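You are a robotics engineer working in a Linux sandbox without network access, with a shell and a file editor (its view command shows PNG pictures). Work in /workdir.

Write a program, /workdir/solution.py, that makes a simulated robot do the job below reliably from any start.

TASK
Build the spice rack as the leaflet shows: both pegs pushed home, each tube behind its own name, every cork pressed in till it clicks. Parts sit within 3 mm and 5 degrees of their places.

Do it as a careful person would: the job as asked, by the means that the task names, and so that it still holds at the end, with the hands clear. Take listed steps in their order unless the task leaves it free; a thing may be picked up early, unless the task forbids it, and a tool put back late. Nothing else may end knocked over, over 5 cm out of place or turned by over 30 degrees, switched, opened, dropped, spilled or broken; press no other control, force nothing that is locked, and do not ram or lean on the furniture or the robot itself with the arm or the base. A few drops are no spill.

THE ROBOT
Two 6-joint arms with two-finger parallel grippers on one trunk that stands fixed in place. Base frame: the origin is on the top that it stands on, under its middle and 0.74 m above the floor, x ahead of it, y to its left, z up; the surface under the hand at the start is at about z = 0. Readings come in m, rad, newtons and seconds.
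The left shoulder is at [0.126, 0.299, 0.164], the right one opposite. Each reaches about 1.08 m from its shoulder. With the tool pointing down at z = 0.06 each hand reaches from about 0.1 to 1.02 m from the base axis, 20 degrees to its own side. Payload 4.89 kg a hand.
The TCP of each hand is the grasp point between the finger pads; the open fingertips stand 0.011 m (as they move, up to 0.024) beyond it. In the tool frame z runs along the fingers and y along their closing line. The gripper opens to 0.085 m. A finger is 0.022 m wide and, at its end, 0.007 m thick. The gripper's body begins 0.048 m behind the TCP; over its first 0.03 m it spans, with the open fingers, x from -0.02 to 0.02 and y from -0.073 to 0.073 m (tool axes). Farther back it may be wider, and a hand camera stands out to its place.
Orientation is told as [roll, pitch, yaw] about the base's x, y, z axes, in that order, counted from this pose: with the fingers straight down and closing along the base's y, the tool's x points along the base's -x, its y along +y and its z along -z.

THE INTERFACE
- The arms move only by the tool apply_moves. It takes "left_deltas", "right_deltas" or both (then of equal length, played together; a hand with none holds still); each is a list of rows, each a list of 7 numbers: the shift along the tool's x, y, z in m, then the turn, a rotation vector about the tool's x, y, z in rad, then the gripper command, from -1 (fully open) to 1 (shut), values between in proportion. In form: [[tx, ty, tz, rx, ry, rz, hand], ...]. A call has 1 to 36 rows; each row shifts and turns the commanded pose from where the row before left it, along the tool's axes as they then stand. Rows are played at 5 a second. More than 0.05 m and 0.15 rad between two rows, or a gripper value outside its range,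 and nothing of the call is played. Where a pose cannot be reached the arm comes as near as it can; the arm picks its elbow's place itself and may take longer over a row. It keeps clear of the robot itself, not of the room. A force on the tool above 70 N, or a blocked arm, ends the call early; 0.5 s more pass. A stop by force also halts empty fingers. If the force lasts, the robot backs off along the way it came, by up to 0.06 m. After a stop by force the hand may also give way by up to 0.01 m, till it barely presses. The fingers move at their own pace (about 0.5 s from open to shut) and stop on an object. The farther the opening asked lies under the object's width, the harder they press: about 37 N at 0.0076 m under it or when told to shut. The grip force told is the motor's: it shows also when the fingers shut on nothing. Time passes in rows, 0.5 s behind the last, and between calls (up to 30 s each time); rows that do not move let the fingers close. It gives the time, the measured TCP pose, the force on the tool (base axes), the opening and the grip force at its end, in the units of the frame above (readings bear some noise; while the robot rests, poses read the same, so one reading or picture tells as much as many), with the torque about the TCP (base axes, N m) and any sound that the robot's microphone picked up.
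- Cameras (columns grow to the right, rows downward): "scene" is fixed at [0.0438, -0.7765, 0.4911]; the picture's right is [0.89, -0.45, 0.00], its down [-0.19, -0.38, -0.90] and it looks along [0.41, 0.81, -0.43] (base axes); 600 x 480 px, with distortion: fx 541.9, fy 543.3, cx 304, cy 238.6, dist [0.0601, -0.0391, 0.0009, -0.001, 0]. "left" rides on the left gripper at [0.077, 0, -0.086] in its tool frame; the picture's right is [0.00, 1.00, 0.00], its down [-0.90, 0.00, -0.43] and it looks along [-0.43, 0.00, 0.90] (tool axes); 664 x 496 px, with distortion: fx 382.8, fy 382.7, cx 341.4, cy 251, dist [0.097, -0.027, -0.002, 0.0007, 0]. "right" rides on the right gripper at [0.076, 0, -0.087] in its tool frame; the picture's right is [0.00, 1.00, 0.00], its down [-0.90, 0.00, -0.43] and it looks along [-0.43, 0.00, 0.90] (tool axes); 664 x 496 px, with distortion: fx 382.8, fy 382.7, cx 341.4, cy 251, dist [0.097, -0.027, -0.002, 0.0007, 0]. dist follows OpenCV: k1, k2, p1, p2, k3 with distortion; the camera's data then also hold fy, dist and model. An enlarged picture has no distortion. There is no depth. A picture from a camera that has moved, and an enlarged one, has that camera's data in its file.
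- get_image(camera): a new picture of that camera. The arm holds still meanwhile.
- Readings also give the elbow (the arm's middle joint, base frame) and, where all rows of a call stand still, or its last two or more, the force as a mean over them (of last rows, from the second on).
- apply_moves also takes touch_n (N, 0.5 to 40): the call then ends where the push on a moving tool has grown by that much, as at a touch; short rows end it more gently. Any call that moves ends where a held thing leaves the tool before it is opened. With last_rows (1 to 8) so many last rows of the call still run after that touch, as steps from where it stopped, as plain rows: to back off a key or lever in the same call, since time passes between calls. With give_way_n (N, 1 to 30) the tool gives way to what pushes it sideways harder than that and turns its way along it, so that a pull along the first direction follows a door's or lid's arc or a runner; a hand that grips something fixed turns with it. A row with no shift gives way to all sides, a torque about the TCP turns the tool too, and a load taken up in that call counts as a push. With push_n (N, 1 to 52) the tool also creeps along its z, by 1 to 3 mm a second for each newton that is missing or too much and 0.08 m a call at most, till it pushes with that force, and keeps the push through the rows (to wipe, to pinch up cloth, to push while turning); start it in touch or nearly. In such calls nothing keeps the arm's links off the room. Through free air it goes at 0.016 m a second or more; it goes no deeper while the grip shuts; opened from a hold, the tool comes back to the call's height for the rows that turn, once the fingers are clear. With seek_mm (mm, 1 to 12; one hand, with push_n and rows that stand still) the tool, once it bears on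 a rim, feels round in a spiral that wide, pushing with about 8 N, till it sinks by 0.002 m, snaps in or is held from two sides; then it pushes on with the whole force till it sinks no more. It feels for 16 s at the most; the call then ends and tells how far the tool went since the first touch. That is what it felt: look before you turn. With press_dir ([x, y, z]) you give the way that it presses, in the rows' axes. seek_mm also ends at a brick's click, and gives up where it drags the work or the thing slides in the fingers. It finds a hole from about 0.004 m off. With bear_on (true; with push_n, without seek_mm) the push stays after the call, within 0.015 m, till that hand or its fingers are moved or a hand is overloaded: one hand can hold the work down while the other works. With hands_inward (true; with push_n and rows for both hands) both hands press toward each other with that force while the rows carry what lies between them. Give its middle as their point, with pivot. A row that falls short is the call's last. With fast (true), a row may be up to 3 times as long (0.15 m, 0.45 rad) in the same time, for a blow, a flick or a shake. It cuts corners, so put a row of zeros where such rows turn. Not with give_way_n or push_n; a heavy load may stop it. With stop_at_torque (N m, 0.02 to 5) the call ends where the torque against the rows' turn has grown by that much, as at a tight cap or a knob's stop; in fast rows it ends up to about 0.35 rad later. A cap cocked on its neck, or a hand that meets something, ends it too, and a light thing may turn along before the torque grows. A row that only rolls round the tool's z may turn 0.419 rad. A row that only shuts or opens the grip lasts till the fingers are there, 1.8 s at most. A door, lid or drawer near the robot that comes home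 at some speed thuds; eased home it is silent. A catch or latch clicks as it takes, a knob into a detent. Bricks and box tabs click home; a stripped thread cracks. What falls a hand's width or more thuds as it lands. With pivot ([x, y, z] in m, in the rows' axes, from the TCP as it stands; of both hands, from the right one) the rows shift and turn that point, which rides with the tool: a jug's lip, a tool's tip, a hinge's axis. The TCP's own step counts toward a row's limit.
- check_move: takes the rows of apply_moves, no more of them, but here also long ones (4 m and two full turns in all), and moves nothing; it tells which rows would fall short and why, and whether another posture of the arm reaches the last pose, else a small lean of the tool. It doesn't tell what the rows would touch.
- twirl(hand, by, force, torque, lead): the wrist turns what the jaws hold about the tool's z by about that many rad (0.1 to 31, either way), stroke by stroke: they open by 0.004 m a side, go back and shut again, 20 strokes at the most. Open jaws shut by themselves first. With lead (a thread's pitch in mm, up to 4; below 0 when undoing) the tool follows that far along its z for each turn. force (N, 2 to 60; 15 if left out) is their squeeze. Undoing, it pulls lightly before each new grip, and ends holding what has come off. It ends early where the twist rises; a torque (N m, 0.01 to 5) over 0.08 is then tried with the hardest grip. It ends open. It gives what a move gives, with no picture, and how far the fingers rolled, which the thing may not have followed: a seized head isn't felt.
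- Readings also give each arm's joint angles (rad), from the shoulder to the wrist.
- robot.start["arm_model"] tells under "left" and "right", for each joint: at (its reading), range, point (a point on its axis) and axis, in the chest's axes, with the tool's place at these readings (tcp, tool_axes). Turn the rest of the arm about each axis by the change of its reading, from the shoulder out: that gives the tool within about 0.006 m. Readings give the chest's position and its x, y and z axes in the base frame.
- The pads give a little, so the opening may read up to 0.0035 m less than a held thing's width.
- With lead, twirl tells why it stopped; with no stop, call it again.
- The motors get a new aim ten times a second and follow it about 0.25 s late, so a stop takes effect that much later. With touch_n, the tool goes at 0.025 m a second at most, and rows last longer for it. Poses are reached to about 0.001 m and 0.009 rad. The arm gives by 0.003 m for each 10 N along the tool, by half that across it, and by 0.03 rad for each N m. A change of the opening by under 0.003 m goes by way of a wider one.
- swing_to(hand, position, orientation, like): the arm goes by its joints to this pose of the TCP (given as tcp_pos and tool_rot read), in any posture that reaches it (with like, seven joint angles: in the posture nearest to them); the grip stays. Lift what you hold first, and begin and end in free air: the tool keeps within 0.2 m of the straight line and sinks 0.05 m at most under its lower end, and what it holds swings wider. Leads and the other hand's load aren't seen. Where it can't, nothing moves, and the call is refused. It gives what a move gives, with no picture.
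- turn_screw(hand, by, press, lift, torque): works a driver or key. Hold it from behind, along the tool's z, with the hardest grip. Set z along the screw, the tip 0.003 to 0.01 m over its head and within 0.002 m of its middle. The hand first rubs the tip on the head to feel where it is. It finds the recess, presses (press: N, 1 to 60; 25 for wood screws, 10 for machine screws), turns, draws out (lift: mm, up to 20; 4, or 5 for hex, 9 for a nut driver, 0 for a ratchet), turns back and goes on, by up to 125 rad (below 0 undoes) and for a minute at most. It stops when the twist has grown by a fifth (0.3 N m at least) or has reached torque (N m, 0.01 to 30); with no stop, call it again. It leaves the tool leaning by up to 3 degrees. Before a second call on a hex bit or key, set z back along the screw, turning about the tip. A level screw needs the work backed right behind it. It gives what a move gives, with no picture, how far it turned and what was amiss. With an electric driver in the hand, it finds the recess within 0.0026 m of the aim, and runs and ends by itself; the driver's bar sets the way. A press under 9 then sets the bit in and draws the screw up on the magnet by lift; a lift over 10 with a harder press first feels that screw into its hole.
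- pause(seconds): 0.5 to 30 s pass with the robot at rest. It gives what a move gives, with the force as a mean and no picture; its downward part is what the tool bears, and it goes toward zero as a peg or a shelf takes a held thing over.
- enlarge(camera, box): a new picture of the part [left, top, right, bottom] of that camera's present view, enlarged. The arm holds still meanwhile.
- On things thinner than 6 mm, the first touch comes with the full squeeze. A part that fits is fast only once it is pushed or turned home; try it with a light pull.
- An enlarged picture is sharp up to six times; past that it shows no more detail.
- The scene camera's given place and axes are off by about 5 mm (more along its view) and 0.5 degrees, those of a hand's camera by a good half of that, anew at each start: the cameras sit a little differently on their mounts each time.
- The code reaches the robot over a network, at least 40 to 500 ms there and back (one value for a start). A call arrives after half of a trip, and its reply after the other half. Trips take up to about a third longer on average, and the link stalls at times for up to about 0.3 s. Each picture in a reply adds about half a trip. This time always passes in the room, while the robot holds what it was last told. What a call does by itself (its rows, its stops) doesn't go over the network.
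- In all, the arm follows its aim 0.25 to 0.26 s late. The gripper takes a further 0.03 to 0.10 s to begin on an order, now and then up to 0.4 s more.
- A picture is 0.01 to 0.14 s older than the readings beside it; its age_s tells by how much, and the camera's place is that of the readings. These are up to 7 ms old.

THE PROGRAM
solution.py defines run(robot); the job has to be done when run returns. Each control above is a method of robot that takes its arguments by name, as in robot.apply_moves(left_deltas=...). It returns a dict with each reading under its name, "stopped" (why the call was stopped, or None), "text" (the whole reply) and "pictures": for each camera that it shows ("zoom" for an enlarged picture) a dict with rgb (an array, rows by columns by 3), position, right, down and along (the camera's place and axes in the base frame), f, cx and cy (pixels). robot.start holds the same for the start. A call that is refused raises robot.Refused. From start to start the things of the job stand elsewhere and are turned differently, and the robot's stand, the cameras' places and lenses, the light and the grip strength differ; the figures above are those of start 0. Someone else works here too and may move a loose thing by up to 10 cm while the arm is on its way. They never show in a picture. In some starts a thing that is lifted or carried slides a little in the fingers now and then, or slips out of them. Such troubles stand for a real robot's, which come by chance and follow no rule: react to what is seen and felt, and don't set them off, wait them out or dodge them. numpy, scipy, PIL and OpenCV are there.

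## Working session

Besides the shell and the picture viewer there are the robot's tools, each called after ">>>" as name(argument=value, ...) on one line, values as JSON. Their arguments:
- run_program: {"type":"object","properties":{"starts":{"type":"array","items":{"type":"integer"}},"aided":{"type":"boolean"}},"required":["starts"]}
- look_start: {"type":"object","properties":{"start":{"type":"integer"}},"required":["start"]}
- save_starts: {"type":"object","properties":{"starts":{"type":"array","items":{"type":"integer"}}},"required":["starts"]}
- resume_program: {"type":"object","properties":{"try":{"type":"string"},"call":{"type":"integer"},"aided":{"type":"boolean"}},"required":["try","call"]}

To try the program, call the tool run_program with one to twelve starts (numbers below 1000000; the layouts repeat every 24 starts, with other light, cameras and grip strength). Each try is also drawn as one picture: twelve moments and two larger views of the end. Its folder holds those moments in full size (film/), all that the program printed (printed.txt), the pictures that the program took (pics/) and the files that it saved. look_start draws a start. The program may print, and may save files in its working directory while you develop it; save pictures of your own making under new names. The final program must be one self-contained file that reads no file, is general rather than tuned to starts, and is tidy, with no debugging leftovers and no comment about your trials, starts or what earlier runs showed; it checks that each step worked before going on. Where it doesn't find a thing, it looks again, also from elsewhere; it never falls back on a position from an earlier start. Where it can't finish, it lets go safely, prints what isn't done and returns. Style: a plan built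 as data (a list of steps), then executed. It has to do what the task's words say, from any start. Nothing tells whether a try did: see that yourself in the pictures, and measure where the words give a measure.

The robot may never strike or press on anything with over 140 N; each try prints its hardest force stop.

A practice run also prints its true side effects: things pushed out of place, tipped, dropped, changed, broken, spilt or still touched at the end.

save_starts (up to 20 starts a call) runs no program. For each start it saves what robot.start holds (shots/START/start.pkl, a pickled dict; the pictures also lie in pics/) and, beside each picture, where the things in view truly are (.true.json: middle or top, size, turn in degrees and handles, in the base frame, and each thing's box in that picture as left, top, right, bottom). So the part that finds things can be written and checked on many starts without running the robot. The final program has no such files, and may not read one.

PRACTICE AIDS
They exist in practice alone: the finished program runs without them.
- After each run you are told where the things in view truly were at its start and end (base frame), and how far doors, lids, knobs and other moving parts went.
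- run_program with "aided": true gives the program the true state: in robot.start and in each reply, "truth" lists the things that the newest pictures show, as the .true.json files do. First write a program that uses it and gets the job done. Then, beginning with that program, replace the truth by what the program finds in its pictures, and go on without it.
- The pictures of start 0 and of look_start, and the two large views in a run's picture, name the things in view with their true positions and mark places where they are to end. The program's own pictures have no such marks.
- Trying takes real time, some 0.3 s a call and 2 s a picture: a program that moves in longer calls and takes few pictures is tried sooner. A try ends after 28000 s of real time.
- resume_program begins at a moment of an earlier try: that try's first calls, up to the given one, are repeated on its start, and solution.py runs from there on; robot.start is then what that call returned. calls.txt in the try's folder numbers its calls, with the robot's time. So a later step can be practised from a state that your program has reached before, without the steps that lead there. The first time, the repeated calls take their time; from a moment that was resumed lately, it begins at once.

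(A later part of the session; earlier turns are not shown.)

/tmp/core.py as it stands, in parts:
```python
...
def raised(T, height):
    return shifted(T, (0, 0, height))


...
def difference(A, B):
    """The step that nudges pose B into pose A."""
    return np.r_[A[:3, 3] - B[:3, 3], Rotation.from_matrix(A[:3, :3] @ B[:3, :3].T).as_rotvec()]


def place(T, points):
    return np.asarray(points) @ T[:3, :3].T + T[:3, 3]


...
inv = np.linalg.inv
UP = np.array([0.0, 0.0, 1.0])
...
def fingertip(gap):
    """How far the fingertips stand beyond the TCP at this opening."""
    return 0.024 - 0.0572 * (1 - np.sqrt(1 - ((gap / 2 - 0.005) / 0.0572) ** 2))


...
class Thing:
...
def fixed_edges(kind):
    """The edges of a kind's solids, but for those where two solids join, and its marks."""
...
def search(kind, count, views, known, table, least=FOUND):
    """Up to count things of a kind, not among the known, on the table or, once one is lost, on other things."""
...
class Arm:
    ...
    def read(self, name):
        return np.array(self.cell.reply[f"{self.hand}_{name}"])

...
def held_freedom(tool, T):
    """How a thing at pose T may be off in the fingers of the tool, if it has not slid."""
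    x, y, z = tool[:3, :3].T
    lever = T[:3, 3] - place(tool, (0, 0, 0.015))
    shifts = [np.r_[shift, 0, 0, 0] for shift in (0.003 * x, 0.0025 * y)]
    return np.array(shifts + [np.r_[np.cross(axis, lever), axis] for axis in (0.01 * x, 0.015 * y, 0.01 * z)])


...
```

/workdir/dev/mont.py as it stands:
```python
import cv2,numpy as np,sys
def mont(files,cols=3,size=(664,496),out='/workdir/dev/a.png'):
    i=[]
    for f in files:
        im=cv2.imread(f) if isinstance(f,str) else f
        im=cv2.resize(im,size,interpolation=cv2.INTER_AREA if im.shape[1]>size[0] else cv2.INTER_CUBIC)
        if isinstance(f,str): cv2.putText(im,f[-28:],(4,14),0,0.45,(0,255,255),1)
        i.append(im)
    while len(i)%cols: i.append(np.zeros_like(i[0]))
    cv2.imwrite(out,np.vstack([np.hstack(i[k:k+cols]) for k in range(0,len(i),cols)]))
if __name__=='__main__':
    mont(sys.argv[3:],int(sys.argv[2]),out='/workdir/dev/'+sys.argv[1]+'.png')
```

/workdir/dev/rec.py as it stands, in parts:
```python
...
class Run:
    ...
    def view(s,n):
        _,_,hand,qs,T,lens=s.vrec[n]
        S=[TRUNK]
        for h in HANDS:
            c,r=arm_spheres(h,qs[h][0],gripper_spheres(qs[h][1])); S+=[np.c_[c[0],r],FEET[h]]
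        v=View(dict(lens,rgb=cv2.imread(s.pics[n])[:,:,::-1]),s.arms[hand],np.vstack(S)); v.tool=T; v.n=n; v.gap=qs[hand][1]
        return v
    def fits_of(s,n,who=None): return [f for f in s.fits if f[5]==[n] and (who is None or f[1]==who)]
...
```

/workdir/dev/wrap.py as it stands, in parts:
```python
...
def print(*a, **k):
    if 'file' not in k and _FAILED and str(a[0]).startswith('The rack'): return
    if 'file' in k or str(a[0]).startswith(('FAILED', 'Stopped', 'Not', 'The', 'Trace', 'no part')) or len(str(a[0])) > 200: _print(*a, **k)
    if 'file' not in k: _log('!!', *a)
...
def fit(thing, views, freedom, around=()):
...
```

```bash
cd /workdir; python3 dev/sum.py 033_start258 033_start259 033_start254 033_start253 033_start257 | sed 's/\( chk\)\{2,\}/ chk+/g' | cut -c1-3800
```

```text
# 033_start258 upright 2@76 R !!! INJECT upright 2 row 23/29 at [206. 2 thud !the upright slipped out of the fingers R/135 HOLDv24[-0.7, -0.1, 0.3, 3.1, 33.0, -2.7] s-1.1 R/45 s1.4 L/8 !no room to put the upright in that way s-0.0 L/8 HOLDv31[-1.7, 0.3, 3.4, 2.0, 8.0, -2.9] s0.1 o0.2 | peg 1@208 L HOLDv37[-2.9, 0.8, 0.0, 0.7, -0.3, -1.1] rim rim rim rim s14.4 o14.1 PT o1.8 | peg 2@259 L !!! INJECT peg 2 row 18/30 at [305. 171.  thud !the peg slipped out of the fingers R s14.0 o16.0 PT o-0.1 | tube 1@308 R HOLDv49[2.9, 0.3, 0.0, 2.7, -11.2, 0.1] rim rim rim rim rim s8.8 !stopped 9 mm short of its seat rim rim rim rim rim s8.9 !stopped 9 mm short of its seat s84.0 !stopped 84 mm short of its seat !it does not go in s27.3 L !the tube is not where it was L/90 !the tube is not where it was DRAG !no way to grip the tube, nor to draw it  L/8 !the tube is not where it was oNone o-6.6 oNone oNone !it is not in its seat L !the tube is not where it was oNone o-8.7 oNone oNone !it is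 not in its seat R/8 !the tube is not where it was !!! FAILED tube 1 | tube 6@682 R !the tube is not where it was DRAG !no way to grip the tube, nor to draw it  R !the tube is not where it was DRAG !no way to grip the tube, nor to draw it  L/8 rim rim rim rim rim s74.5 !stopped 74 mm short of its seat rim rim s-0.9 o1.0 | tube 7@809 L s1.8 o1.2 PT o1.2 | cork 6@919 R/15 !!! INJECT cork 6 row 18/27 at [285.  79. thud !the cork slipped out of the fingers L/135 s56.7 L/8 snap s-0.9 o-2.1 | cork 7@975 L/30 !the cork is not where it was R/30 !!! INJECT cork 7 row 23/34 at [321. 102. thud !the cork slipped out of the fingers L/15 snap s-0.9 o-0.4
# 033_start259 upright 2@76 L !!! INJECT upright 2 row 12/15 at [ 312.  !the upright slipped out of the fingers R !the upright does not come free L !the upright is not where it was R !the upright slipped out of the fingers R/45 !the upright is not where it was oNone oNone DRAG !no way to grip the upright, nor to draw  oNone oNone oNone DRAG !no way to grip the upright, nor to draw  oNone oNone R/45 !the upright is not where it was oNone oNone DRAG !no way to grip the upright, nor to draw  !!! FAILED upright 2 !upright 2, rail, peg 1, peg 2, tube 1, t
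# 033_start254 upright 1@56 L !!! INJECT upright 1 row 13/19 at [302. 2 thud !the upright slipped out of the fingers L !no room for the left arm at its goal s-0.0 R !no room for the right arm at its goal s0.1 R !no room for the right arm at its goal s-0.1 L !no room for the left arm at its goal s-0.1 L !no room for the left arm at its goal s0.1 R !no room for the right arm at its goal s0.1 R !no room for the right arm at its goal s-0.1 L !no room for the left arm at its goal s-0.1 !!! FAILED upright 1 !upright 1, upright 2, rail, peg 1, peg 2
# 033_start253 upright 2@76 L/8 !!! INJECT upright 2 row 4/22 at [ 355. - !the upright slipped out of the fingers R/15 !no room to put the upright in that way s-0.2 L/8 rim rim rim rim rim s12.0 !stopped 12 mm short of its seat rim s-0.4 o0.9 | rail@186 L HOLDv31[1.2, -1.1, 3.8, 2.8, -2.3, 1.4] s0.3 o0.2 | peg 1@206 L HOLDv34[3.2, -0.5, 0.2, -1.5, -10.6, 3.7] s13.9 o14.5 PT o0.7 | peg 2@233 R/8 !the fingers did not shut on the peg R/8 !!! INJECT peg 2 row 14/19 at [ 79. 138.  !the peg slipped out of the fingers oNone oNone oNone oNone !!! no part for peg 2 was found !!! FAILED peg 2 | tube 4@418 L s3.2 o1.5 PT o2.4 | tube 5@445 L/8 HOLDv83[-2.2, -1.3, 0.1, 4.5, 12.7, 0.6] s-0.6 o1.9 | tube 6@465 L/8 s90.9 !stopped 91 mm short of its seat rim rim rim rim rim s6.7 !stopped 7 mm short of its seat rim rim rim rim rim s6.4 !stopped 6 mm short of its seat !it does not go in HOLDv89[3.2, -0.3, 0.0, -3.2, 5.8, -0.4] s4.9 R rim rim rim rim rim s5.5 !stopped 5 mm short of its seat rim rim rim rim rim s5.4 !stopped 5 mm short of its seat rim rim rim rim rim s5.6 !stopped 6 mm short of its seat !it does not go in s-0.2 L/8 s-0.4 o-1.6 | cork 3@794 L !!! INJECT cork 3 row 9/15 at [205.   4.  thud !the cork slipped out of the fingers L snap s-0.3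 o1.0 | cork 5@854 R !!! INJECT cork 5 row 17/27 at [254.  32. thud !the cork slipped out of the fingers oNone L/90 s1.1 R/45 HOLDv131[2.2, -0.2, -5.1, -0.3, 4.1, -0.3] s4.2 R snap s-0.2 o3.4 | cork 6@941 R/135 s4.4 L/45 s0.3 L/8 snap s-0.4 o-0.3 | cork 7@1001 R/30 !the cork is not where it was R/45 s-0.4 L/8 !no room to put the cork in that way s0.2 L/15 HOLDv160[-1.8, -2.0, 4.1, -0.8, 0.8, -0.2] sNone !stopped in row 4 (left hand): the arm wa HOLDv161[3.3, 1.2, -4.6, 1.2, -11.8, 0.3] s3.5 R/8 snap s0.1 o4.7
# 033_start257 upright 1@56 R thud !the upright slipped out of the fingers L s0.1 o0.2 | upright 2@101 L/45 !!! INJECT upright 2 row 11/28 at [ 374.  thud !the upright slipped out of the fingers R/90 s0.2 R/45 s0.0 L s-0.1 o0.6 | rail@181 L HOLDv35[0.4, -1.2, 4.5, -2.3, -1.0, -1.4] s-0.0 o0.5 | peg 2@230 R !!! INJECT peg 2 row 16/23 at [280.  -2.  thud !the peg slipped out of the fingers DRAG !no way to grip the peg, nor to draw it o DRAG !the peg could not be gripped where it la DRAG !no way to grip the peg, nor to draw it o oNone oNone DRAG !no way to grip the peg, nor to draw it o oNone oNone oNone oNone !!! no part for peg 2 was found !!! FAILED peg 2 | tube 1@436 R !no room to grip the tube that way L s0.2 o1.2 | cork 3@622 L !no room to grip the cork that way R snap s3.3 o0.4 | cork 4@648 R/8 !!! INJECT cork 4 row 16/24 at [414.  11. thud !the cork slipped out of the fingers oNone L snap s-1.4 o-3.1 | cork 6@710 L/90 !!! INJECT cork 6 row 25/35 at [ 345. -11 !the cork slipped out of the fingers oNone R/135 s2.5 L/45 s-0.2 L snap s-0.5 o-2.1 | cork 7@792 DRAG !no way to grip the cork, nor to draw it  DRAG !no way to grip the cork, nor to draw it  oNone R/135 !the cork is not where it was L !the cork is not where it was L/8 !the cork lies another way than it seemed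 R !the cork is not where it was L !the cork is not where it was L !the cork is not where it was L !the cork is not where it was !!! FAILED cork 7
```

```bash
cd /workdir && sed -n '/== tube 1/,/== tube 2/p' runs/033_start258/log.txt | grep -v "fit " | cut -c1-200 | head -90
```

```text
== tube 1 call 308 t=620
pick tube tube 1 at [332.7 330.   74.6] right cost 0.8 lean 0 call 311
   call 314 t=637 right pick F=[ 0.2 -0.1 -0.1] gap=0.0407
   call 316 t=640 right pick F=[ 0.4  0.1 -0.9] gap=0.0246
   yaw 318 apply_moves red pepper tube (-12.0, 0, 0.29) [0.268, 0.179]
   yaw 319 apply_moves red pepper tube (79.0, 0, 0.19) [0.153, -0.039]
   HOLD tube v49 [  2.9   0.3   0.    2.7 -11.2   0.1]
   call 322 t=653 right lead_in F=[-0.3 -1.7  1.8] gap=0.0246
   yaw 324 apply_moves red pepper tube (80.0, 1, 0.15) [0.154, -0.036]
   yaw 327 apply_moves red pepper tube (79.0, 1, 0.08) [0.155, -0.036]
   call 327 t=665 right lead_in F=[ 0.3 -0.4  0.5] gap=0.0246 stopped in row 33 (right hand): the force on the tool changed by as much as was asked; the commanded pose now 
   rim F=[ 0.3 -0.2  1. ]
   yaw 330 apply_moves red pepper tube (80.0, 1, 0.08) [0.155, -0.037]
   yaw 332 apply_moves red pepper tube (79.0, 1, 0.08) [0.154, -0.038]
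   call 333 t=672 right lead_in F=[-0.4  0.6  0.8] gap=0.0246 stopped in row 5 (right hand): the force on the tool changed by as much as was asked; the commanded pose now l
   rim F=[ 0.5  0.1 -0.3]
   yaw 335 apply_moves red pepper tube (80.0, 1, 0.08) [0.155, -0.038]
   yaw 337 apply_moves red pepper tube (79.0, 1, 0.08) [0.155, -0.037]
   yaw 338 apply_moves red pepper tube (80.0, 1, 0.08) [0.155, -0.037]
   call 339 t=680 right lead_in F=[-0.8  0.4  0.8] gap=0.0246 stopped in row 5 (right hand): the force on the tool changed by as much as was asked; the commanded pose now l
   rim F=[-0.3 -0.2  0.5]
   yaw 341 apply_moves red pepper tube (79.0, 1, 0.08) [0.155, -0.038]
   call 345 t=688 right lead_in F=[ 0.2 -1.4  1.1] gap=0.0246 stopped in row 5 (right hand): the force on the tool changed by as much as was asked; the commanded pose now l
   rim F=[-0.5  0.2 -1.4]
   call 351 t=695 right lead_in F=[ 0.3  0.3 -0.7] gap=0.0246 stopped in row 5 (right hand): the force on the tool changed by as much as was asked; the commanded pose now l
   rim F=[ 0.  -1.3  0. ]
   short 8.8
!! tube 1: stopped 9 mm short of its seat
   call 353 t=700 right put_in F=[ 0.3  0.5 -0.9] gap=0.0246
   HOLD tube v50 [ 1.3  0.2  0.   4.9 -1.7  0.1]
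   call 358 t=709 right lead_in F=[ 0.8 -0.9  0. ] gap=0.0246
   call 363 t=720 right lead_in F=[ 0.7 -1.8  0.8] gap=0.0246 stopped in row 31 (right hand): the force on the tool changed by as much as was asked; the commanded pose now 
   rim F=[-0.1 -0.5  1. ]
   call 369 t=728 right lead_in F=[-0.8 -0.7  0.3] gap=0.0246 stopped in row 5 (right hand): the force on the tool changed by as much as was asked; the commanded pose now l
   rim F=[ 1.3 -0.1  0.6]
   call 375 t=735 right lead_in F=[-1.1 -0.2  1.3] gap=0.0246 stopped in row 4 (right hand): the force on the tool changed by as much as was asked; the commanded pose now l
   rim F=[-0.1 -0.5 -0.3]
   yaw 377 apply_moves red pepper tube (80.0, 3, 0.08) [0.156, -0.035]
   yaw 378 apply_moves red pepper tube (79.0, 3, 0.08) [0.155, -0.035]
   call 381 t=743 right lead_in F=[0.4 0.4 1. ] gap=0.0246 stopped in row 5 (right hand): the force on the tool changed by as much as was asked; the commanded pose now l
   rim F=[-0.1 -0.6  0.1]
   call 385 t=748 right lead_in F=[-0.8 -0.5  1.7] gap=0.0246 stopped in row 5 (right hand): the force on the tool changed by as much as was asked; the commanded pose now l
   rim F=[ 0.1 -1.2 -0.3]
   short 8.9
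!! tube 1: stopped 9 mm short of its seat
   call 387 t=754 right put_in F=[-0.9 -0.4 -0.7] gap=0.0246
   HOLD tube v51 [ -1.9  -0.5   0.1   3.8 -12.9   0.1]
   call 392 t=762 right lead_in F=[0.7 0.6 0.1] gap=0.0246 stopped in row 8 (right hand): the force on the tool changed by as much as was asked; the commanded pose now l
   short 84.0
!! tube 1: stopped 84 mm short of its seat
   call 393 t=763 right put_in F=[-0.1  0.2 -1.2] gap=0.0246
!! tube 1: it does not go in
   yaw 395 apply_moves red pepper tube (-12.0, 3, 0.32) [0.26, 0.173]
   yaw 396 apply_moves red pepper tube (-89.0, 5, 0.12) [0.331, 0.33]
   HOLD tube v52 [ 0.5 -0.5  0.  -8.2 -6.6 -0.2]
   call 399 t=777 right lead_in F=[ 0.  -1.   1.3] gap=0.0246 stopped in row 7 (right hand): the force on the tool changed by as much as was asked; the commanded pose now l
   short 27.3
   yaw 400 apply_moves red pepper tube (-95.0, 19, 0.08) [0.33, 0.312]
   yaw 400 apply_moves cayenne tube (-90.0, 6, 0.07) [0.333, 0.271]
   yaw 401 apply_moves red pepper tube (-96.0, 19, 0.08) [0.33, 0.312]
stock {'plinth': 1, 'leaflet': 1, 'rail': 1, 'block': 1, 'holder': 1, 'tube': 7, 'upright': 2, 'peg': 2, 'cork': 7} [  20. -596.] [744. 592.]
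pick tube tube 1 at [330.2 329.1  74.6] left cost 0.8 lean 0 call 415
!! tube 1: the tube is not where it was
stock {'plinth': 1, 'leaflet': 1, 'rail': 1, 'block': 1, 'holder': 1, 'tube': 7, 'upright': 2, 'peg': 2, 'cork': 7} [  20. -596.] [744. 592.]
pick tube tube 1 at [ 94.8 -51.3  12.6] left cost 5.5 lean 90 call 428
!! tube 1: the tube is not where it was
stock {'plinth': 1, 'leaflet': 1, 'rail': 1, 'block': 1, 'holder': 1, 'tube': 7, 'upright': 2, 'peg': 2, 'cork': 7} [  20. -596.] [744. 592.]
pick-drag tube [550.   21.9  12.6]
!! tube 1: no way to grip the tube, nor to draw it out
stock {'plinth': 1, 'leaflet': 1, 'rail': 1, 'block': 1, 'holder': 1, 'tube': 7, 'upright': 2, 'peg': 2, 'cork': 7} [  20. -596.] [744. 592.]
pick tube tube 1 at [329.5 326.2  74.6] left cost 2.7 lean 8 call 455
!! tube 1: the tube is not where it was
stock {'plinth': 1, 'leaflet': 1, 'rail': 1, 'block': 1, 'holder': 1, 'tube': 6, 'upright': 2, 'peg': 2, 'cork': 7} [  20. -596.] [744. 592.]
   out None
   fallen_in []
stock {'plinth': 1, 'leaflet': 1, 'rail': 1, 'block': 1, 'holder': 1, 'tube': 6, 'upright': 2, 'peg': 2, 'cork': 7} [  20. -596.] [744. 592.]
   out -6.6
   fallen_in [(True, array([154.8, -37.7,  80.6]), np.float64(1.0))]
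   out None
   out None
!! tube 1: it is not in its seat
stock {'plinth': 1, 'leaflet': 1, 'rail': 1, 'block': 1, 'holder': 1, 'tube': 7, 'upright': 2, 'peg': 2, 'cork': 7} [  20. -596.] [744. 592.]
pick tube tube 1 at [335.1 332.6  74.6] left cost 4.1 lean 0 call 520
!! tube 1: the tube is not where it was
stock {'plinth': 1, 'leaflet': 1, 'rail': 1, 'block': 1, 'holder': 1, 'tube': 6, 'upright': 2, 'peg': 2, 'cork': 7} [  20. -596.] [744. 592.]
   out None
   fallen_in []
stock {'plinth': 1, 'leaflet': 1, 'rail': 1, 'block': 1, 'holder': 1, 'tube': 6, 'upright': 2, 'peg': 2, 'cork': 7} [  20. -596.] [744. 592.]
   out -8.7
   fallen_in [(True, array([154.4, -37.6,  80.6]), np.float64(1.0))]
```

```bash
cd /workdir && sed -n '/== tube 1/,/== tube 2/p' runs/033_start258/log.txt | grep "fit \|HOLD" | cut -c1-200 | head -44; python3 dev/rec.py 033_start258 48:measure_part 49:measure_hold 50:measure_hold 51:measure_hold 52:measure_hold 49:measure_seat
```

```text
   fit measure_part tube v[48] s=0.71 d=[-0.8 -2.5 -0.   0.   0.   0. ]
   fit measure_hold tube v[49] s=0.72 d=[  2.9   0.3   0.    2.7 -11.2   0.1]
   fit measure_hold tube v[49] s=0.75 d=[ 0.8  0.1  5.6 -0.4 -3.1  0. ]
   fit measure_hold tube v[49] s=0.76 d=[ 0.3  0.1 -1.  -1.3 -1.  -0. ]
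   fit measure_hold tube v[49] s=0.74 d=[ 0.1  0.1 -8.  -1.1 -1.9  0. ]
   fit measure_hold tube v[49] s=0.64 d=[  0.9   0.1   2.8  -1.6 -22.5  -0. ]
   fit measure_hold tube v[49] s=0.67 d=[ 1.1  0.   8.7  1.4 12.7  0. ]
   fit measure_hold tube v[49] s=0.68 d=[ 1.1  0.   1.   2.6 13.2 -0. ]
   HOLD tube v49 [  2.9   0.3   0.    2.7 -11.2   0.1]
   fit follow_rack rail v[49] s=0.79 d=[ 0.4 -1.   0.   0.   0.  -0.8]
   fit measure_seat plinth v[49] s=0.64 d=[-0.4 -0.4 -0.   0.   0.  -0.2]
   fit measure_hold tube v[50] s=0.71 d=[ 1.3  0.2  0.   4.9 -1.7  0.1]
   fit measure_hold tube v[50] s=0.74 d=[-0.2  0.   3.   3.3  7.6  0.1]
   fit measure_hold tube v[50] s=0.76 d=[-0.8 -0.   4.2  0.  16.9  0. ]
   fit measure_hold tube v[50] s=0.76 d=[-1.9 -0.1 -0.2 -0.5 19.7  0. ]
   fit measure_hold tube v[50] s=0.76 d=[-1.5 -0.1 -1.4  0.  20.1 -0. ]
   fit measure_hold tube v[50] s=0.61 d=[ -1.4  -0.1  -1.7   2.5 -14.    0. ]
   fit measure_hold tube v[50] s=0.64 d=[ -3.1  -0.3  -4.8  -0.  -84.5   0. ]
   fit measure_hold tube v[50] s=0.66 d=[-0.7 -0.1  2.9 -1.8 -1.9 -0. ]
   fit measure_hold tube v[50] s=0.66 d=[-0.7 -0.1  2.9 -0.  -1.8 -0. ]
   fit measure_hold tube v[50] s=0.67 d=[-0.4 -0.   8.3 -4.1 29.7  0. ]
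   fit measure_hold tube v[50] s=0.68 d=[-0.3 -0.1  8.5  0.  32.4 -0. ]
   fit measure_hold tube v[50] s=0.64 d=[-1.   0.   3.6 -3.7 -0.1 -0.1]
   fit measure_hold tube v[50] s=0.68 d=[-0.2 -0.1  0.6  0.  32.6 -0. ]
   HOLD tube v50 [ 1.3  0.2  0.   4.9 -1.7  0.1]
   fit follow_rack rail v[50] s=0.81 d=[-0.1  0.1 -0.  -0.  -0.   1.1]
   fit measure_seat plinth v[50] s=0.70 d=[ 0.4  0.1  0.   0.   0.  -2. ]
   fit measure_hold tube v[51] s=0.66 d=[ -1.9  -0.5   0.1   3.8 -12.9   0.1]
   fit measure_hold tube v[51] s=0.68 d=[-0.6 -0.4  1.5 -3.8 21.   0.1]
   fit measure_hold tube v[51] s=0.74 d=[ 0.1 -0.3  1.7 -0.  40.1 -0. ]
   fit measure_hold tube v[51] s=0.69 d=[-4.5 -0.9 -0.9  2.5  1.2  0.1]
   fit measure_hold tube v[51] s=0.75 d=[-1.6 -0.5 -1.8 -0.  57.  -0. ]
   fit measure_hold tube v[51] s=0.59 d=[-2.1 -0.5 -2.  -0.3  5.4  0.1]
   fit measure_hold tube v[51] s=0.63 d=[  0.5  -0.6   0.3   0.  101.   -0. ]
   fit measure_hold tube v[51] s=0.61 d=[  1.8  -0.    3.9  -1.2 -11.   -0. ]
   fit measure_hold tube v[51] s=0.67 d=[ 0.2 -0.4  3.5 -0.  52.2 -0. ]
   fit measure_hold tube v[51] s=0.65 d=[ 1.8 -0.1  5.4 -4.   8.8 -0. ]
   fit measure_hold tube v[51] s=0.64 d=[ 1.  -0.3  3.8 -0.  26.2 -0. ]
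   fit measure_hold tube v[51] s=0.68 d=[ 0.2 -0.2  3.4 -6.1 12.4 -0.1]
   fit measure_hold tube v[51] s=0.67 d=[ 1.  -0.4  0.5 -0.  77.2 -0. ]
   HOLD tube v51 [ -1.9  -0.5   0.1   3.8 -12.9   0.1]
   fit follow_rack rail v[51] s=0.81 d=[-0.1 -0.6 -0.   0.1  0.  -2.8]
   fit measure_seat plinth v[51] s=0.69 d=[ 0.1  0.5  0.  -0.1 -0.   3.3]
   fit measure_hold tube v[52] s=0.65 d=[ 0.5 -0.5  0.  -8.2 -6.6 -0.2]
```

View /workdir/dev/a.png

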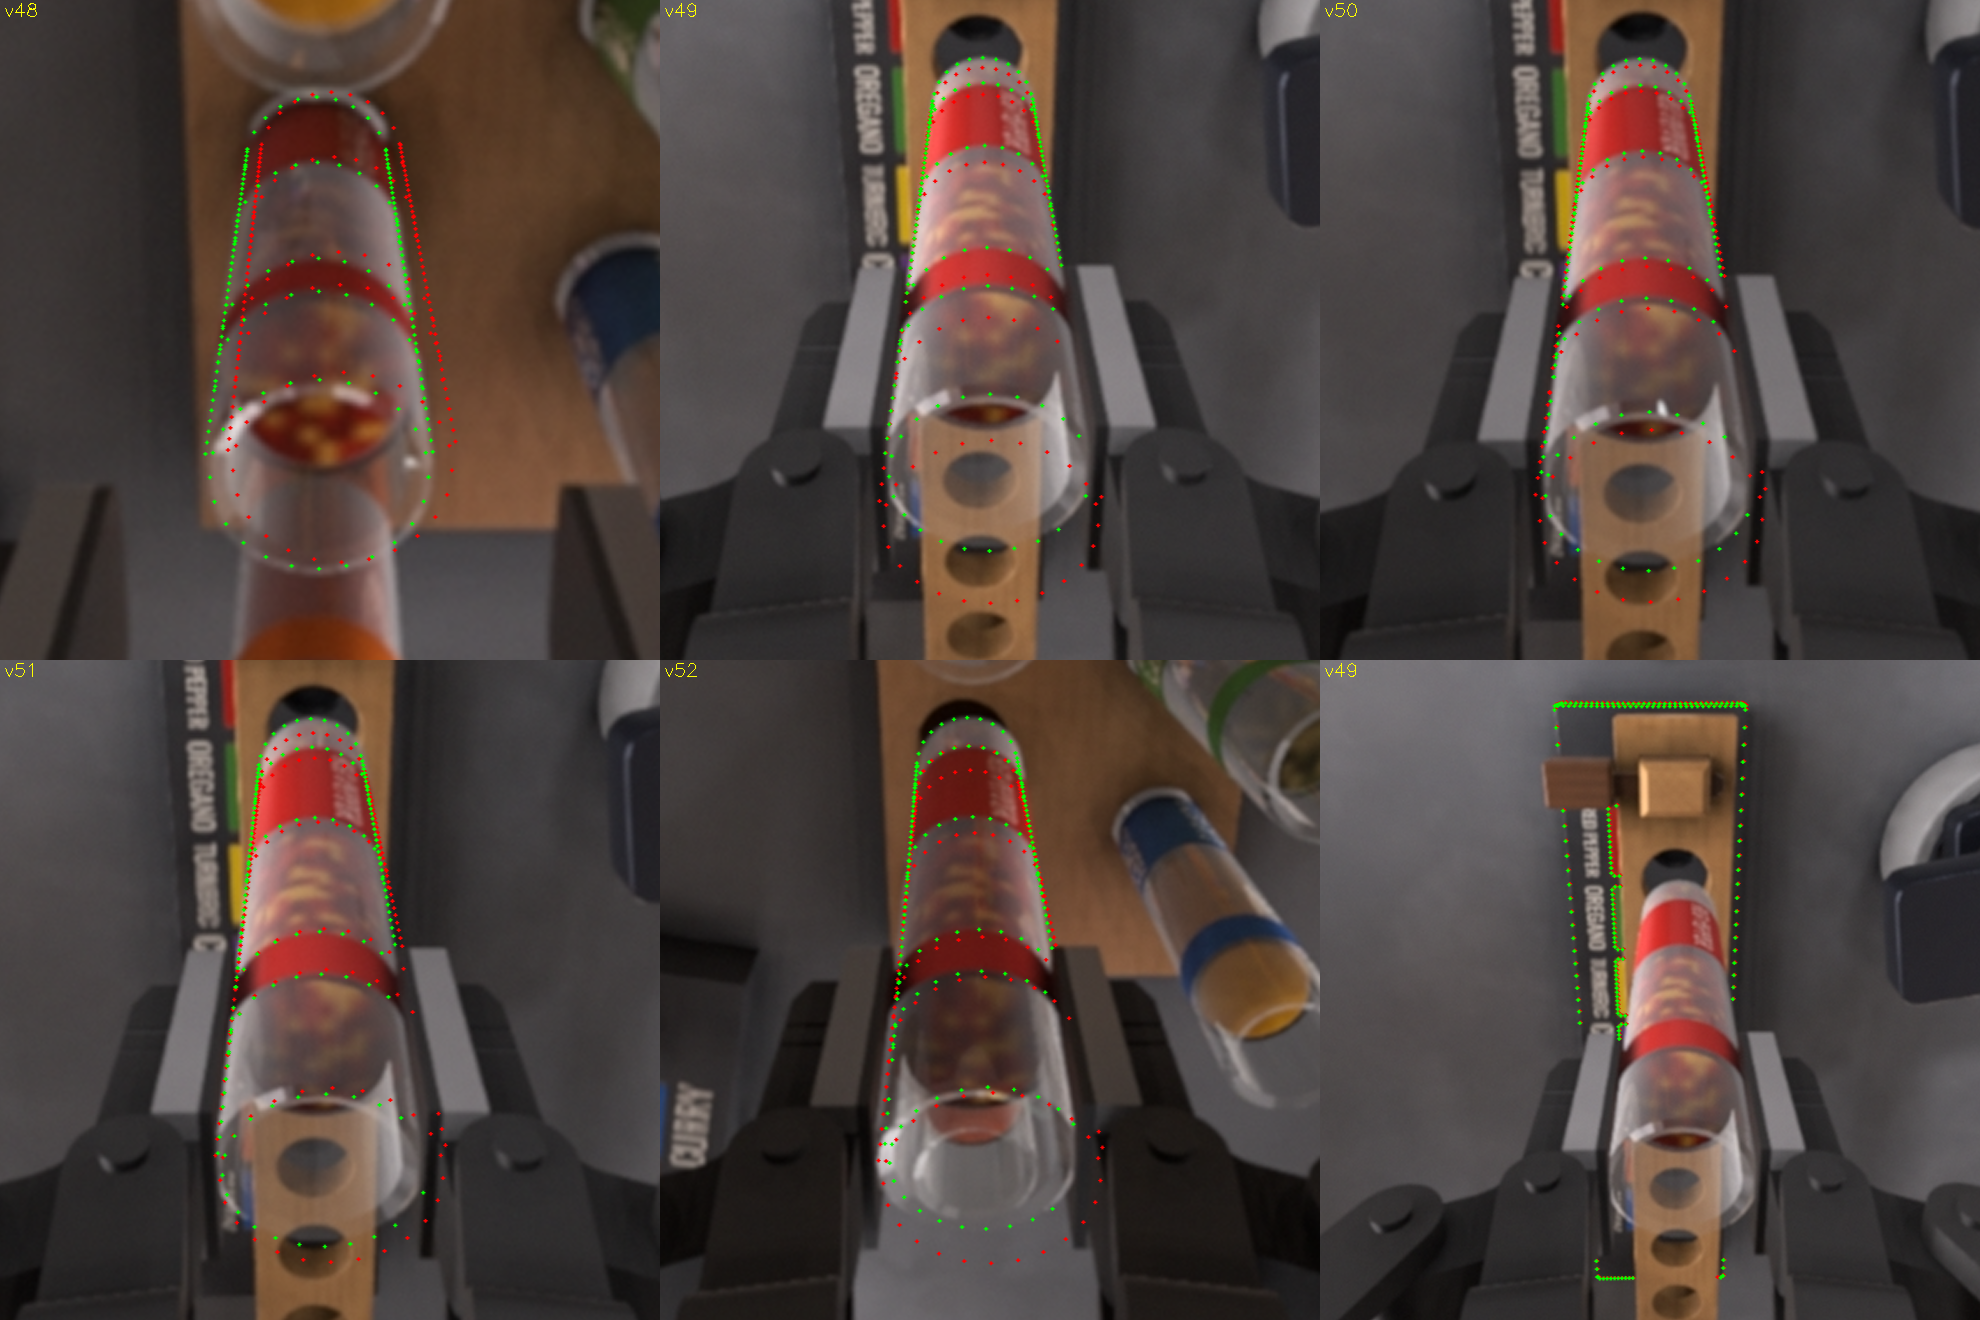

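```bash
cd /workdir && cat > dev/holds.py <<'E'
"""all recorded first holds: the fits and what touch said afterwards"""
import re,glob,pickle,numpy as np
def nums(s): return [float(x) for x in re.findall(r'-?\d+\.\d*',s)]
def cases(pats=('02[4-9]','03*')):
    out=[]
    for f in sorted(sum((glob.glob(f'/workdir/runs/{p}_*/log.txt') for p in pats),[])):
        run=f.split('/')[-2]; L=open(f).read().split('\n'); cur=None; first=False; lean=None
        for l in L:
            l=l.strip()
            if l.startswith('pick ') : first=True; cur=None; m=re.search(r'lean (\d+)',l); lean=int(m[1])
            elif l.startswith('HOLD'):
                cur=dict(run=run,kind=l.split()[1],v=int(l.split()[2][1:]),d=nums(l.split('[')[1]),first=first,rims=0,short=None,put=False,lean=lean,snap=False); out.append(cur); first=False
            elif cur is None: continue
            elif l.startswith('fit follow_rack') and cur['short'] is None: cur['put']=True
            elif l.startswith('rim') and cur['short'] is None: cur['rims']+=1
            elif 'snap' in l and cur['short'] is None: cur['snap']=True
            elif l.startswith('short') and cur['short'] is None: cur['short']=None if 'None' in l else float(l.split()[1])
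    return out
if __name__=='__main__':
    C=cases()
    for k in ('upright','rail','peg','tube','cork'):
        c=[x for x in C if x['kind']==k and x['first'] and x['put'] and x['short'] is not None]
        s=np.array([x['short'] for x in c]); d=np.array([x['d'] for x in c])
        print(k,len(c),'rims',sum(x['rims']>0 for x in c),'short pct',np.percentile(s,[2,16,50,84,98]).round(1),'dx',np.percentile(d[:,0],[2,16,50,84,98]).round(1),'tilt',np.percentile(d[:,4],[2,16,50,84,98]).round(1),'slid',(abs(d[:,2])>1.5).sum())
        m=np.median(s)
        for x in c:
            if x['rims'] or abs(x['short']-m)>2.2: print('   ',x['run'],x['v'],'lean',x['lean'],x['d'],'rims',x['rims'],'short',x['short'],'snap'*x['snap'])
E
python3 dev/holds.py
```

```text
upright 144 rims 21 short pct [-0.3 -0.1  0.   0.3 14.1] dx [-2.  -1.  -0.2  0.8  1.5] tilt [-13.6  -1.8   2.    6.   11.9] slid 9
    024_start121 17 lean 0 [-0.4, 0.4, 0.0, 1.5, -20.4, -0.1] rims 0 short 14.2 
    024_start134 17 lean 0 [0.5, 0.5, 0.0, -1.4, 3.1, 0.2] rims 0 short 12.2 
    025_start128 24 lean 0 [1.4, -0.2, 0.0, -4.6, 4.8, 1.2] rims 0 short 12.4 
    025_start130 20 lean 0 [-0.2, -0.1, 0.0, -2.7, -3.3, 0.1] rims 0 short 11.9 
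    025_start131 17 lean 0 [0.5, -0.5, 0.0, 6.7, 4.9, -0.8] rims 0 short 11.4 
    025_start131 22 lean 8 [-0.0, 0.1, 0.0, 7.9, -5.7, 0.6] rims 0 short 11.7 
    025_start133 17 lean 0 [-1.8, -1.4, -0.0, 2.3, 1.4, 0.5] rims 0 short 11.8 
    025_start133 21 lean 8 [-1.8, -1.1, 0.0, -2.2, 1.1, 0.9] rims 0 short 11.4 
    029_start169 26 lean 0 [0.0, -0.6, 0.0, -3.4, 1.5, -0.8] rims 5 short 12.4 
    029_start174 21 lean 0 [-0.5, 0.4, 0.0, 5.2, 1.2, 0.9] rims 0 short 31.9 
    029_start174 29 lean 8 [-1.0, -0.2, -0.0, 1.6, 7.7, -2.4] rims 0 short 30.1 
    029_start182 21 lean 0 [-1.4, 1.1, 0.0, 2.6, 3.4, -1.8] rims 1 short 0.1 
    029_start182 29 lean 0 [-0.6, 0.9, 29.4, 5.8, 4.9, -3.0] rims 3 short -0.1 
    030_start181 44 lean 8 [0.1, 0.9, 0.0, -4.7, 10.2, 1.1] rims 1 short 0.4 
    030_start186 29 lean 0 [1.1, 0.0, 0.0, 4.3, 24.1, -2.9] rims 0 short 2.5 
    030_start203 24 lean 8 [-0.8, 0.3, 3.2, 1.3, -0.7, -2.6] rims 1 short 0.2 
    031_start211 17 lean 0 [-0.4, 1.4, 19.9, -10.5, 33.5, 0.4] rims 2 short 0.1 
    031_start212 17 lean 0 [-1.1, -0.1, 0.0, 0.0, -12.5, 1.5] rims 2 short 1.5 
    031_start213 17 lean 0 [-0.3, 0.7, 0.0, -1.8, 3.9, 1.6] rims 1 short 0.0 
    031_start213 24 lean 0 [0.8, -1.2, 0.0, -4.5, 0.9, -1.9] rims 2 short -0.2 
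    031_start215 17 lean 0 [-0.2, -0.3, 0.0, -4.5, 1.1, 0.6] rims 5 short 14.1 
    031_start216 17 lean 0 [0.1, 0.1, 0.0, 1.3, 1.5, 0.7] rims 1 short 0.4 
    032_start244 17 lean 0 [-1.1, -0.6, 0.0, 5.3, 2.9, -1.7] rims 3 short 0.0 
    032_start244 20 lean 0 [-0.2, -0.0, 2.6, 0.1, 5.2, -1.2] rims 5 short 13.5 
    032_start247 28 lean 0 [-1.2, -0.2, 0.0, 0.9, -3.6, 2.3] rims 1 short -0.1 
    032_start251 20 lean 8 [-0.2, -1.2, 0.0, -1.2, -12.4, -1.5] rims 1 short 0.2 
    033_start252 17 lean 0 [0.2, 0.8, -0.0, -2.2, 0.9, -2.4] rims 2 short -0.0 
    033_start252 26 lean 0 [0.4, 0.6, 0.0, 3.5, 3.0, 3.3] rims 1 short -0.0 
    033_start253 27 lean 8 [-1.2, -0.1, 0.0, 3.6, 4.4, -1.1] rims 5 short 12.0 
    033_start255 17 lean 0 [-0.6, 1.2, 0.0, 1.2, 3.0, 0.9] rims 3 short -0.1 
    033_start256 26 lean 0 [0.1, 0.5, 0.0, 0.1, 3.4, 2.5] rims 3 short 0.1 
    033_start261 21 lean 0 [0.1, -0.4, 0.0, -7.3, 3.2, 0.5] rims 2 short 0.1 
rail 69 rims 0 short pct [-0.3 -0.2  0.   0.2  2.3] dx [-0.8 -0.3  0.   0.5  1.2] tilt [-10.7  -3.8  -0.9   3.2   6. ] slid 2
    030_start200 34 lean 0 [-0.3, -0.3, 0.0, 1.1, 0.1, 0.3] rims 0 short 5.4 
    033_start256 29 lean 0 [-0.3, -0.2, -0.0, -4.9, 3.5, -1.2] rims 0 short 3.5 
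peg 118 rims 11 short pct [12.8 13.7 14.4 20.6 37.3] dx [-1.8 -0.9 -0.   0.9  3.1] tilt [-13.   -9.4  -2.2   2.9   6.6] slid 1
    024_start121 28 lean 0 [0.5, -0.2, -0.1, -1.0, 3.5, 2.6] rims 0 short 25.9 
    024_start136 26 lean 0 [-0.1, -0.1, -0.1, 2.0, 5.3, 2.9] rims 0 short 36.4 
    024_start136 31 lean 0 [-0.1, -0.3, 0.1, 3.7, -3.5, -3.3] rims 0 short 37.4 
    024_start139 30 lean 0 [0.4, 0.9, 0.1, 2.3, -8.1, -4.6] rims 0 short 20.2 
    024_start141 28 lean 0 [-0.8, 0.9, -0.0, 1.9, 2.0, 2.0] rims 0 short 36.5 
    025_start124 33 lean 0 [-1.1, 0.7, -0.1, 2.2, 6.3, 3.0] rims 0 short 34.9 
    025_start124 39 lean 0 [0.2, 0.4, -0.0, -1.2, 1.2, -4.1] rims 0 short 26.1 
    025_start125 40 lean 15 [2.2, -0.2, -0.1, 5.0, 5.6, -11.3] rims 0 short 35.7 
    025_start127 26 lean 0 [0.4, -0.4, -0.1, 2.5, 4.1, -2.0] rims 0 short 37.5 
    025_start129 30 lean 0 [0.7, -0.9, 0.1, -0.9, -2.4, -2.5] rims 0 short 33.2 
    025_start133 39 lean 8 [1.2, 0.3, 0.3, -2.8, -11.7, 7.1] rims 0 short 36.7 
    027_start146 30 lean 0 [-1.1, -0.3, -0.1, 3.0, 5.8, -3.1] rims 0 short 28.0 
    027_start157 30 lean 0 [-1.4, 1.9, 0.1, 0.7, -2.7, 6.6] rims 0 short 30.1 
    027_start159 26 lean 0 [0.8, -0.3, 0.1, 0.5, -2.9, -4.8] rims 0 short 37.0 
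    027_start159 58 lean 0 [0.5, -0.1, -0.0, 3.8, 1.8, 5.0] rims 0 short 16.9 
    027_start164 45 lean 0 [1.1, -0.4, 0.0, 3.1, -2.1, 2.3] rims 0 short 19.1 
    027_start166 42 lean 0 [1.0, 1.2, 0.1, -0.8, -2.5, -0.5] rims 0 short 31.9 
    029_start182 47 lean 0 [0.0, -0.9, 0.2, -2.5, -9.3, 2.5] rims 1 short 21.7 
    029_start184 30 lean 0 [-0.5, 0.8, -0.0, 0.2, 1.0, 5.7] rims 2 short 13.7 
    029_start184 41 lean 8 [0.3, -0.9, -0.0, 0.5, 1.3, 1.3] rims 1 short 14.0 
    029_start186 46 lean 0 [3.3, 0.4, 0.0, -0.1, -0.4, 0.6] rims 0 short 43.6 
    029_start186 80 lean 0 [-0.4, 0.1, 1.1, -1.0, -4.4, 3.4] rims 5 short 30.1 
    029_start187 50 lean 0 [1.7, 0.3, -0.2, 1.8, 6.8, -1.9] rims 0 short 20.1 
    030_start181 67 lean 15 [-0.1, 0.3, 0.1, 1.0, -4.2, -3.3] rims 5 short 33.6 
    030_start200 42 lean 0 [1.9, 0.9, 0.1, 2.0, -5.5, 2.3] rims 5 short 34.0 
    030_start204 57 lean 30 [-0.2, -1.0, 0.5, 0.7, -23.0, 1.5] rims 0 short 18.7 
    032_start241 26 lean 0 [-0.3, -0.6, 0.0, 1.3, -0.5, -6.2] rims 3 short 14.4 
    032_start243 34 lean 0 [1.1, 0.7, 0.0, 3.3, -0.5, 2.9] rims 0 short 18.4 
    032_start247 34 lean 0 [1.8, 0.2, -0.1, -0.0, 5.5, -2.6] rims 1 short 14.6 
    033_start255 34 lean 8 [-0.3, 0.9, 0.3, 4.4, -13.1, -7.8] rims 2 short 14.6 
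    033_start258 37 lean 0 [-2.9, 0.8, 0.0, 0.7, -0.3, -1.1] rims 4 short 14.4 
    033_start261 39 lean 0 [-0.0, -0.3, 0.1, 1.5, -4.5, 0.2] rims 4 short 15.0 
tube 324 rims 7 short pct [-0.4 -0.2  0.   0.1  3.4] dx [-1.8 -0.5  0.   0.4  1.4] tilt [-10.7  -3.3  -0.2   2.4   5.7] slid 7
    025_start124 153 lean 0 [1.6, -0.6, 0.0, -4.0, -13.4, -0.1] rims 0 short 10.3 
    027_start159 62 lean 0 [2.5, -1.3, 0.0, 0.5, -17.4, -0.0] rims 0 short 6.2 
    027_start162 41 lean 0 [0.8, -1.3, 0.0, -2.3, -11.7, -0.0] rims 0 short 3.5 
    027_start162 61 lean 0 [1.8, -0.4, -0.0, 4.4, -10.0, 0.0] rims 0 short 3.3 
    029_start169 60 lean 0 [1.5, 1.7, -0.0, 2.3, -5.1, 0.0] rims 0 short 3.1 
    029_start169 73 lean 0 [0.7, 1.0, 0.0, -4.8, 2.4, 0.0] rims 2 short 0.1 
    029_start170 49 lean 0 [0.2, -1.3, 0.0, -6.1, 0.6, -0.0] rims 0 short 2.5 
    029_start182 51 lean 0 [0.3, 0.1, 6.6, -3.1, 2.4, 0.0] rims 1 short 0.4 
    029_start182 69 lean 0 [-0.4, 0.3, 0.0, 7.7, 1.8, -0.0] rims 1 short -0.3 
    032_start240 43 lean 0 [0.1, 0.3, 0.0, -5.7, 3.8, -0.0] rims 2 short -0.5 
    032_start244 45 lean 0 [1.5, 0.9, -0.0, 3.7, -9.4, 0.0] rims 0 short 2.3 
    033_start253 79 lean 0 [0.4, -1.1, 0.0, -4.3, -1.1, 0.0] rims 0 short 3.2 
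    033_start253 86 lean 8 [-1.7, -0.8, 0.0, -2.6, 3.4, -0.4] rims 0 short 90.9 
    033_start253 94 lean 0 [0.1, 0.3, 0.0, 0.0, 1.9, -0.0] rims 5 short 5.5 
    033_start258 49 lean 0 [2.9, 0.3, 0.0, 2.7, -11.2, 0.1] rims 5 short 8.8 
    033_start258 136 lean 8 [0.4, 1.8, 0.1, -20.2, -15.3, 2.7] rims 5 short 74.5 
cork 334 rims 1 short pct [-1.9 -0.9 -0.4  0.1 29.9] dx [-2.5 -1.2 -0.5  0.2  1.8] tilt [-91.5  -8.5  -3.4   2.6  11.9] slid 16
    024_start121 81 lean 45 [2.6, 0.7, -3.0, -0.2, 9.5, -0.2] rims 0 short 4.0 snap
    025_start123 110 lean 0 [-2.7, 0.0, 5.7, -0.0, -95.1, -0.0] rims 0 short 6.4 
    025_start123 115 lean 0 [-1.2, 1.4, 2.6, -0.0, -90.0, 0.0] rims 0 short 4.5 
    025_start123 120 lean 0 [0.0, 1.7, 0.0, -1.9, 0.4, -0.0] rims 0 short 7.3 
    025_start123 126 lean 0 [0.7, 0.3, 0.0, -3.7, -6.7, -0.0] rims 0 short 6.9 
    025_start123 131 lean 0 [-1.1, 0.7, 1.1, -0.0, -111.1, 0.0] rims 0 short 8.4 
    025_start123 138 lean 0 [-1.1, 1.2, 3.1, 0.0, -86.2, 0.0] rims 0 short 4.2 
    025_start123 143 lean 0 [-0.7, 1.5, 2.7, 0.0, -90.9, 0.0] rims 0 short 3.6 
    025_start123 148 lean 0 [-1.1, 0.6, 1.8, -0.0, -92.7, -0.0] rims 0 short 4.6 
    025_start124 176 lean 0 [-0.6, -0.1, -0.0, 0.1, -2.5, 0.0] rims 0 short 27.6 
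    025_start127 112 lean 45 [1.9, -0.2, -5.2, -1.8, -1.1, -1.8] rims 0 short 14.6 
    025_start128 98 lean 0 [2.0, -0.0, 0.0, -2.1, 1.8, 0.0] rims 0 short 11.5 
    025_start128 106 lean 0 [-0.7, 2.2, 0.0, 2.8, 0.0, -0.0] rims 0 short 11.7 
    025_start132 152 lean 0 [1.7, -0.7, 0.0, 1.1, 3.0, 0.0] rims 0 short 2.7 snap
    025_start133 84 lean 0 [0.5, -1.2, -0.0, -0.3, -5.9, -0.0] rims 0 short 35.6 
    025_start133 89 lean 0 [0.6, -1.2, 0.0, 0.3, -5.4, -0.0] rims 0 short 35.6 
    025_start133 97 lean 0 [-1.4, 0.3, 1.4, -0.7, 5.0, 0.0] rims 0 short 34.4 
    025_start133 102 lean 0 [-1.6, 0.3, 1.9, -0.1, 0.8, -0.0] rims 0 short 34.5 
    025_start133 107 lean 0 [0.3, -0.3, -0.0, 0.1, 4.5, -0.0] rims 0 short 36.1 
    025_start133 113 lean 0 [0.1, -1.4, -0.0, 0.6, -5.6, -0.0] rims 0 short 35.9 
    025_start133 118 lean 0 [0.2, -1.5, 0.0, 0.3, -8.1, -0.0] rims 0 short 35.2 
    025_start133 127 lean 0 [-2.6, -1.1, 4.5, -0.0, -116.6, 0.0] rims 0 short 7.4 
    025_start133 134 lean 0 [0.8, -0.3, -1.4, -0.0, -115.4, 0.0] rims 0 short 7.1 
    025_start133 141 lean 0 [-2.5, -0.0, 0.0, -2.6, 11.9, 0.0] rims 0 short 6.6 
    025_start133 146 lean 0 [-0.4, -0.9, 0.0, 1.8, 1.3, -0.0] rims 0 short 7.5 
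    025_start133 152 lean 0 [-1.7, -1.1, 2.3, 0.0, -107.4, 0.0] rims 0 short 4.1 
    025_start133 157 lean 0 [0.9, -0.4, -1.3, -0.0, -109.6, 0.0] rims 0 short 7.4 
    025_start133 162 lean 0 [-1.5, -0.3, -0.0, -2.4, 12.8, 0.0] rims 0 short 6.0 
    025_start133 167 lean 0 [-0.4, -0.8, 0.0, 1.5, 3.7, -0.0] rims 0 short 7.0 
    027_start162 78 lean 0 [-1.6, -0.6, -0.0, -2.2, -0.1, -0.0] rims 0 short -2.7 snap
    029_start182 102 lean 0 [1.1, 0.5, -0.0, 1.6, 2.0, -0.0] rims 0 short 6.1 
    032_start243 68 lean 0 [-3.3, -0.8, -0.0, 1.5, -2.9, 0.0] rims 0 short -3.4 snap
    032_start251 72 lean 0 [-2.9, -1.6, 0.0, 0.7, 8.1, 0.0] rims 5 short 8.7 
    033_start256 73 lean 0 [1.9, -0.4, -0.0, 0.3, -4.5, -0.0] rims 0 short 3.4 snap
    033_start257 127 lean 0 [1.9, -0.2, -0.0, -1.4, -1.8, -0.0] rims 0 short 3.3 snap
```

```bash
cd /workdir && cat > dev/holdset.py <<'E'
import sys; sys.path.insert(0,'/workdir/dev')
exec(open('/workdir/dev/rec.py').read().split("if __name__")[0])
from holds import cases
part=int(sys.argv[1]); C=[c for c in cases(('02[79]','03*')) if c['put'] and c['short'] is not None and c['first']]
runs=sorted({c['run'] for c in C})[part::2]; out=[]
for name in runs:
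    try: R=Run(name)
    except Exception as e: print(name,e); continue
    for c in [c for c in C if c['run']==name]:
        f=R.fits_of(c['v'],'measure_hold')[0]; v=R.view(c['v']); T=f[3]; tool=v.tool; kind=c['kind']
        others=[Thing(k,X_) for k,X_ in f[8]]
        hold=inv(tool)@T; overlap=fingertip(v.gap)-place(hold,fixed_edges(kind)[:,:3])[:,2].min()
        firm=held_freedom(tool,T); slid=np.vstack([np.r_[0.004*UP,0,0,0],firm]); swung=slid[[4,0,1,2]]*[[10],[1],[1],[1]]
        H=[('firm',0,firm)]+[(n,s,fr) for s in np.arange(0,overlap,0.008) for n,fr in (('slid',slid),('swung',swung))]
        res=[]; m=Thing(kind,hold).middle
        for n,s,fr in H:
            if s>0 and max(r[2] for r in res)>0.8: break
            g=Thing(kind,raised(T,-s)); sc=fit(g,[v],fr,others); h=inv(tool)@g.T
            d=difference(h,hold); d[:3]=Thing(kind,h).middle-m
            res.append((n,s,sc,d*1e3,h))
        out.append(dict(c,res=res,hold=hold,tool=tool,gap=v.gap))
pickle.dump(out,open(f'/tmp/holdset{part}.pkl','wb')); print(len(out))
E
time (OMP_NUM_THREADS=1 python3 dev/holdset.py 0 & OMP_NUM_THREADS=1 python3 dev/holdset.py 1; wait)
```

```text
313
377
real	2m7.783s
user	3m41.042s
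sys	0m2.825s
```

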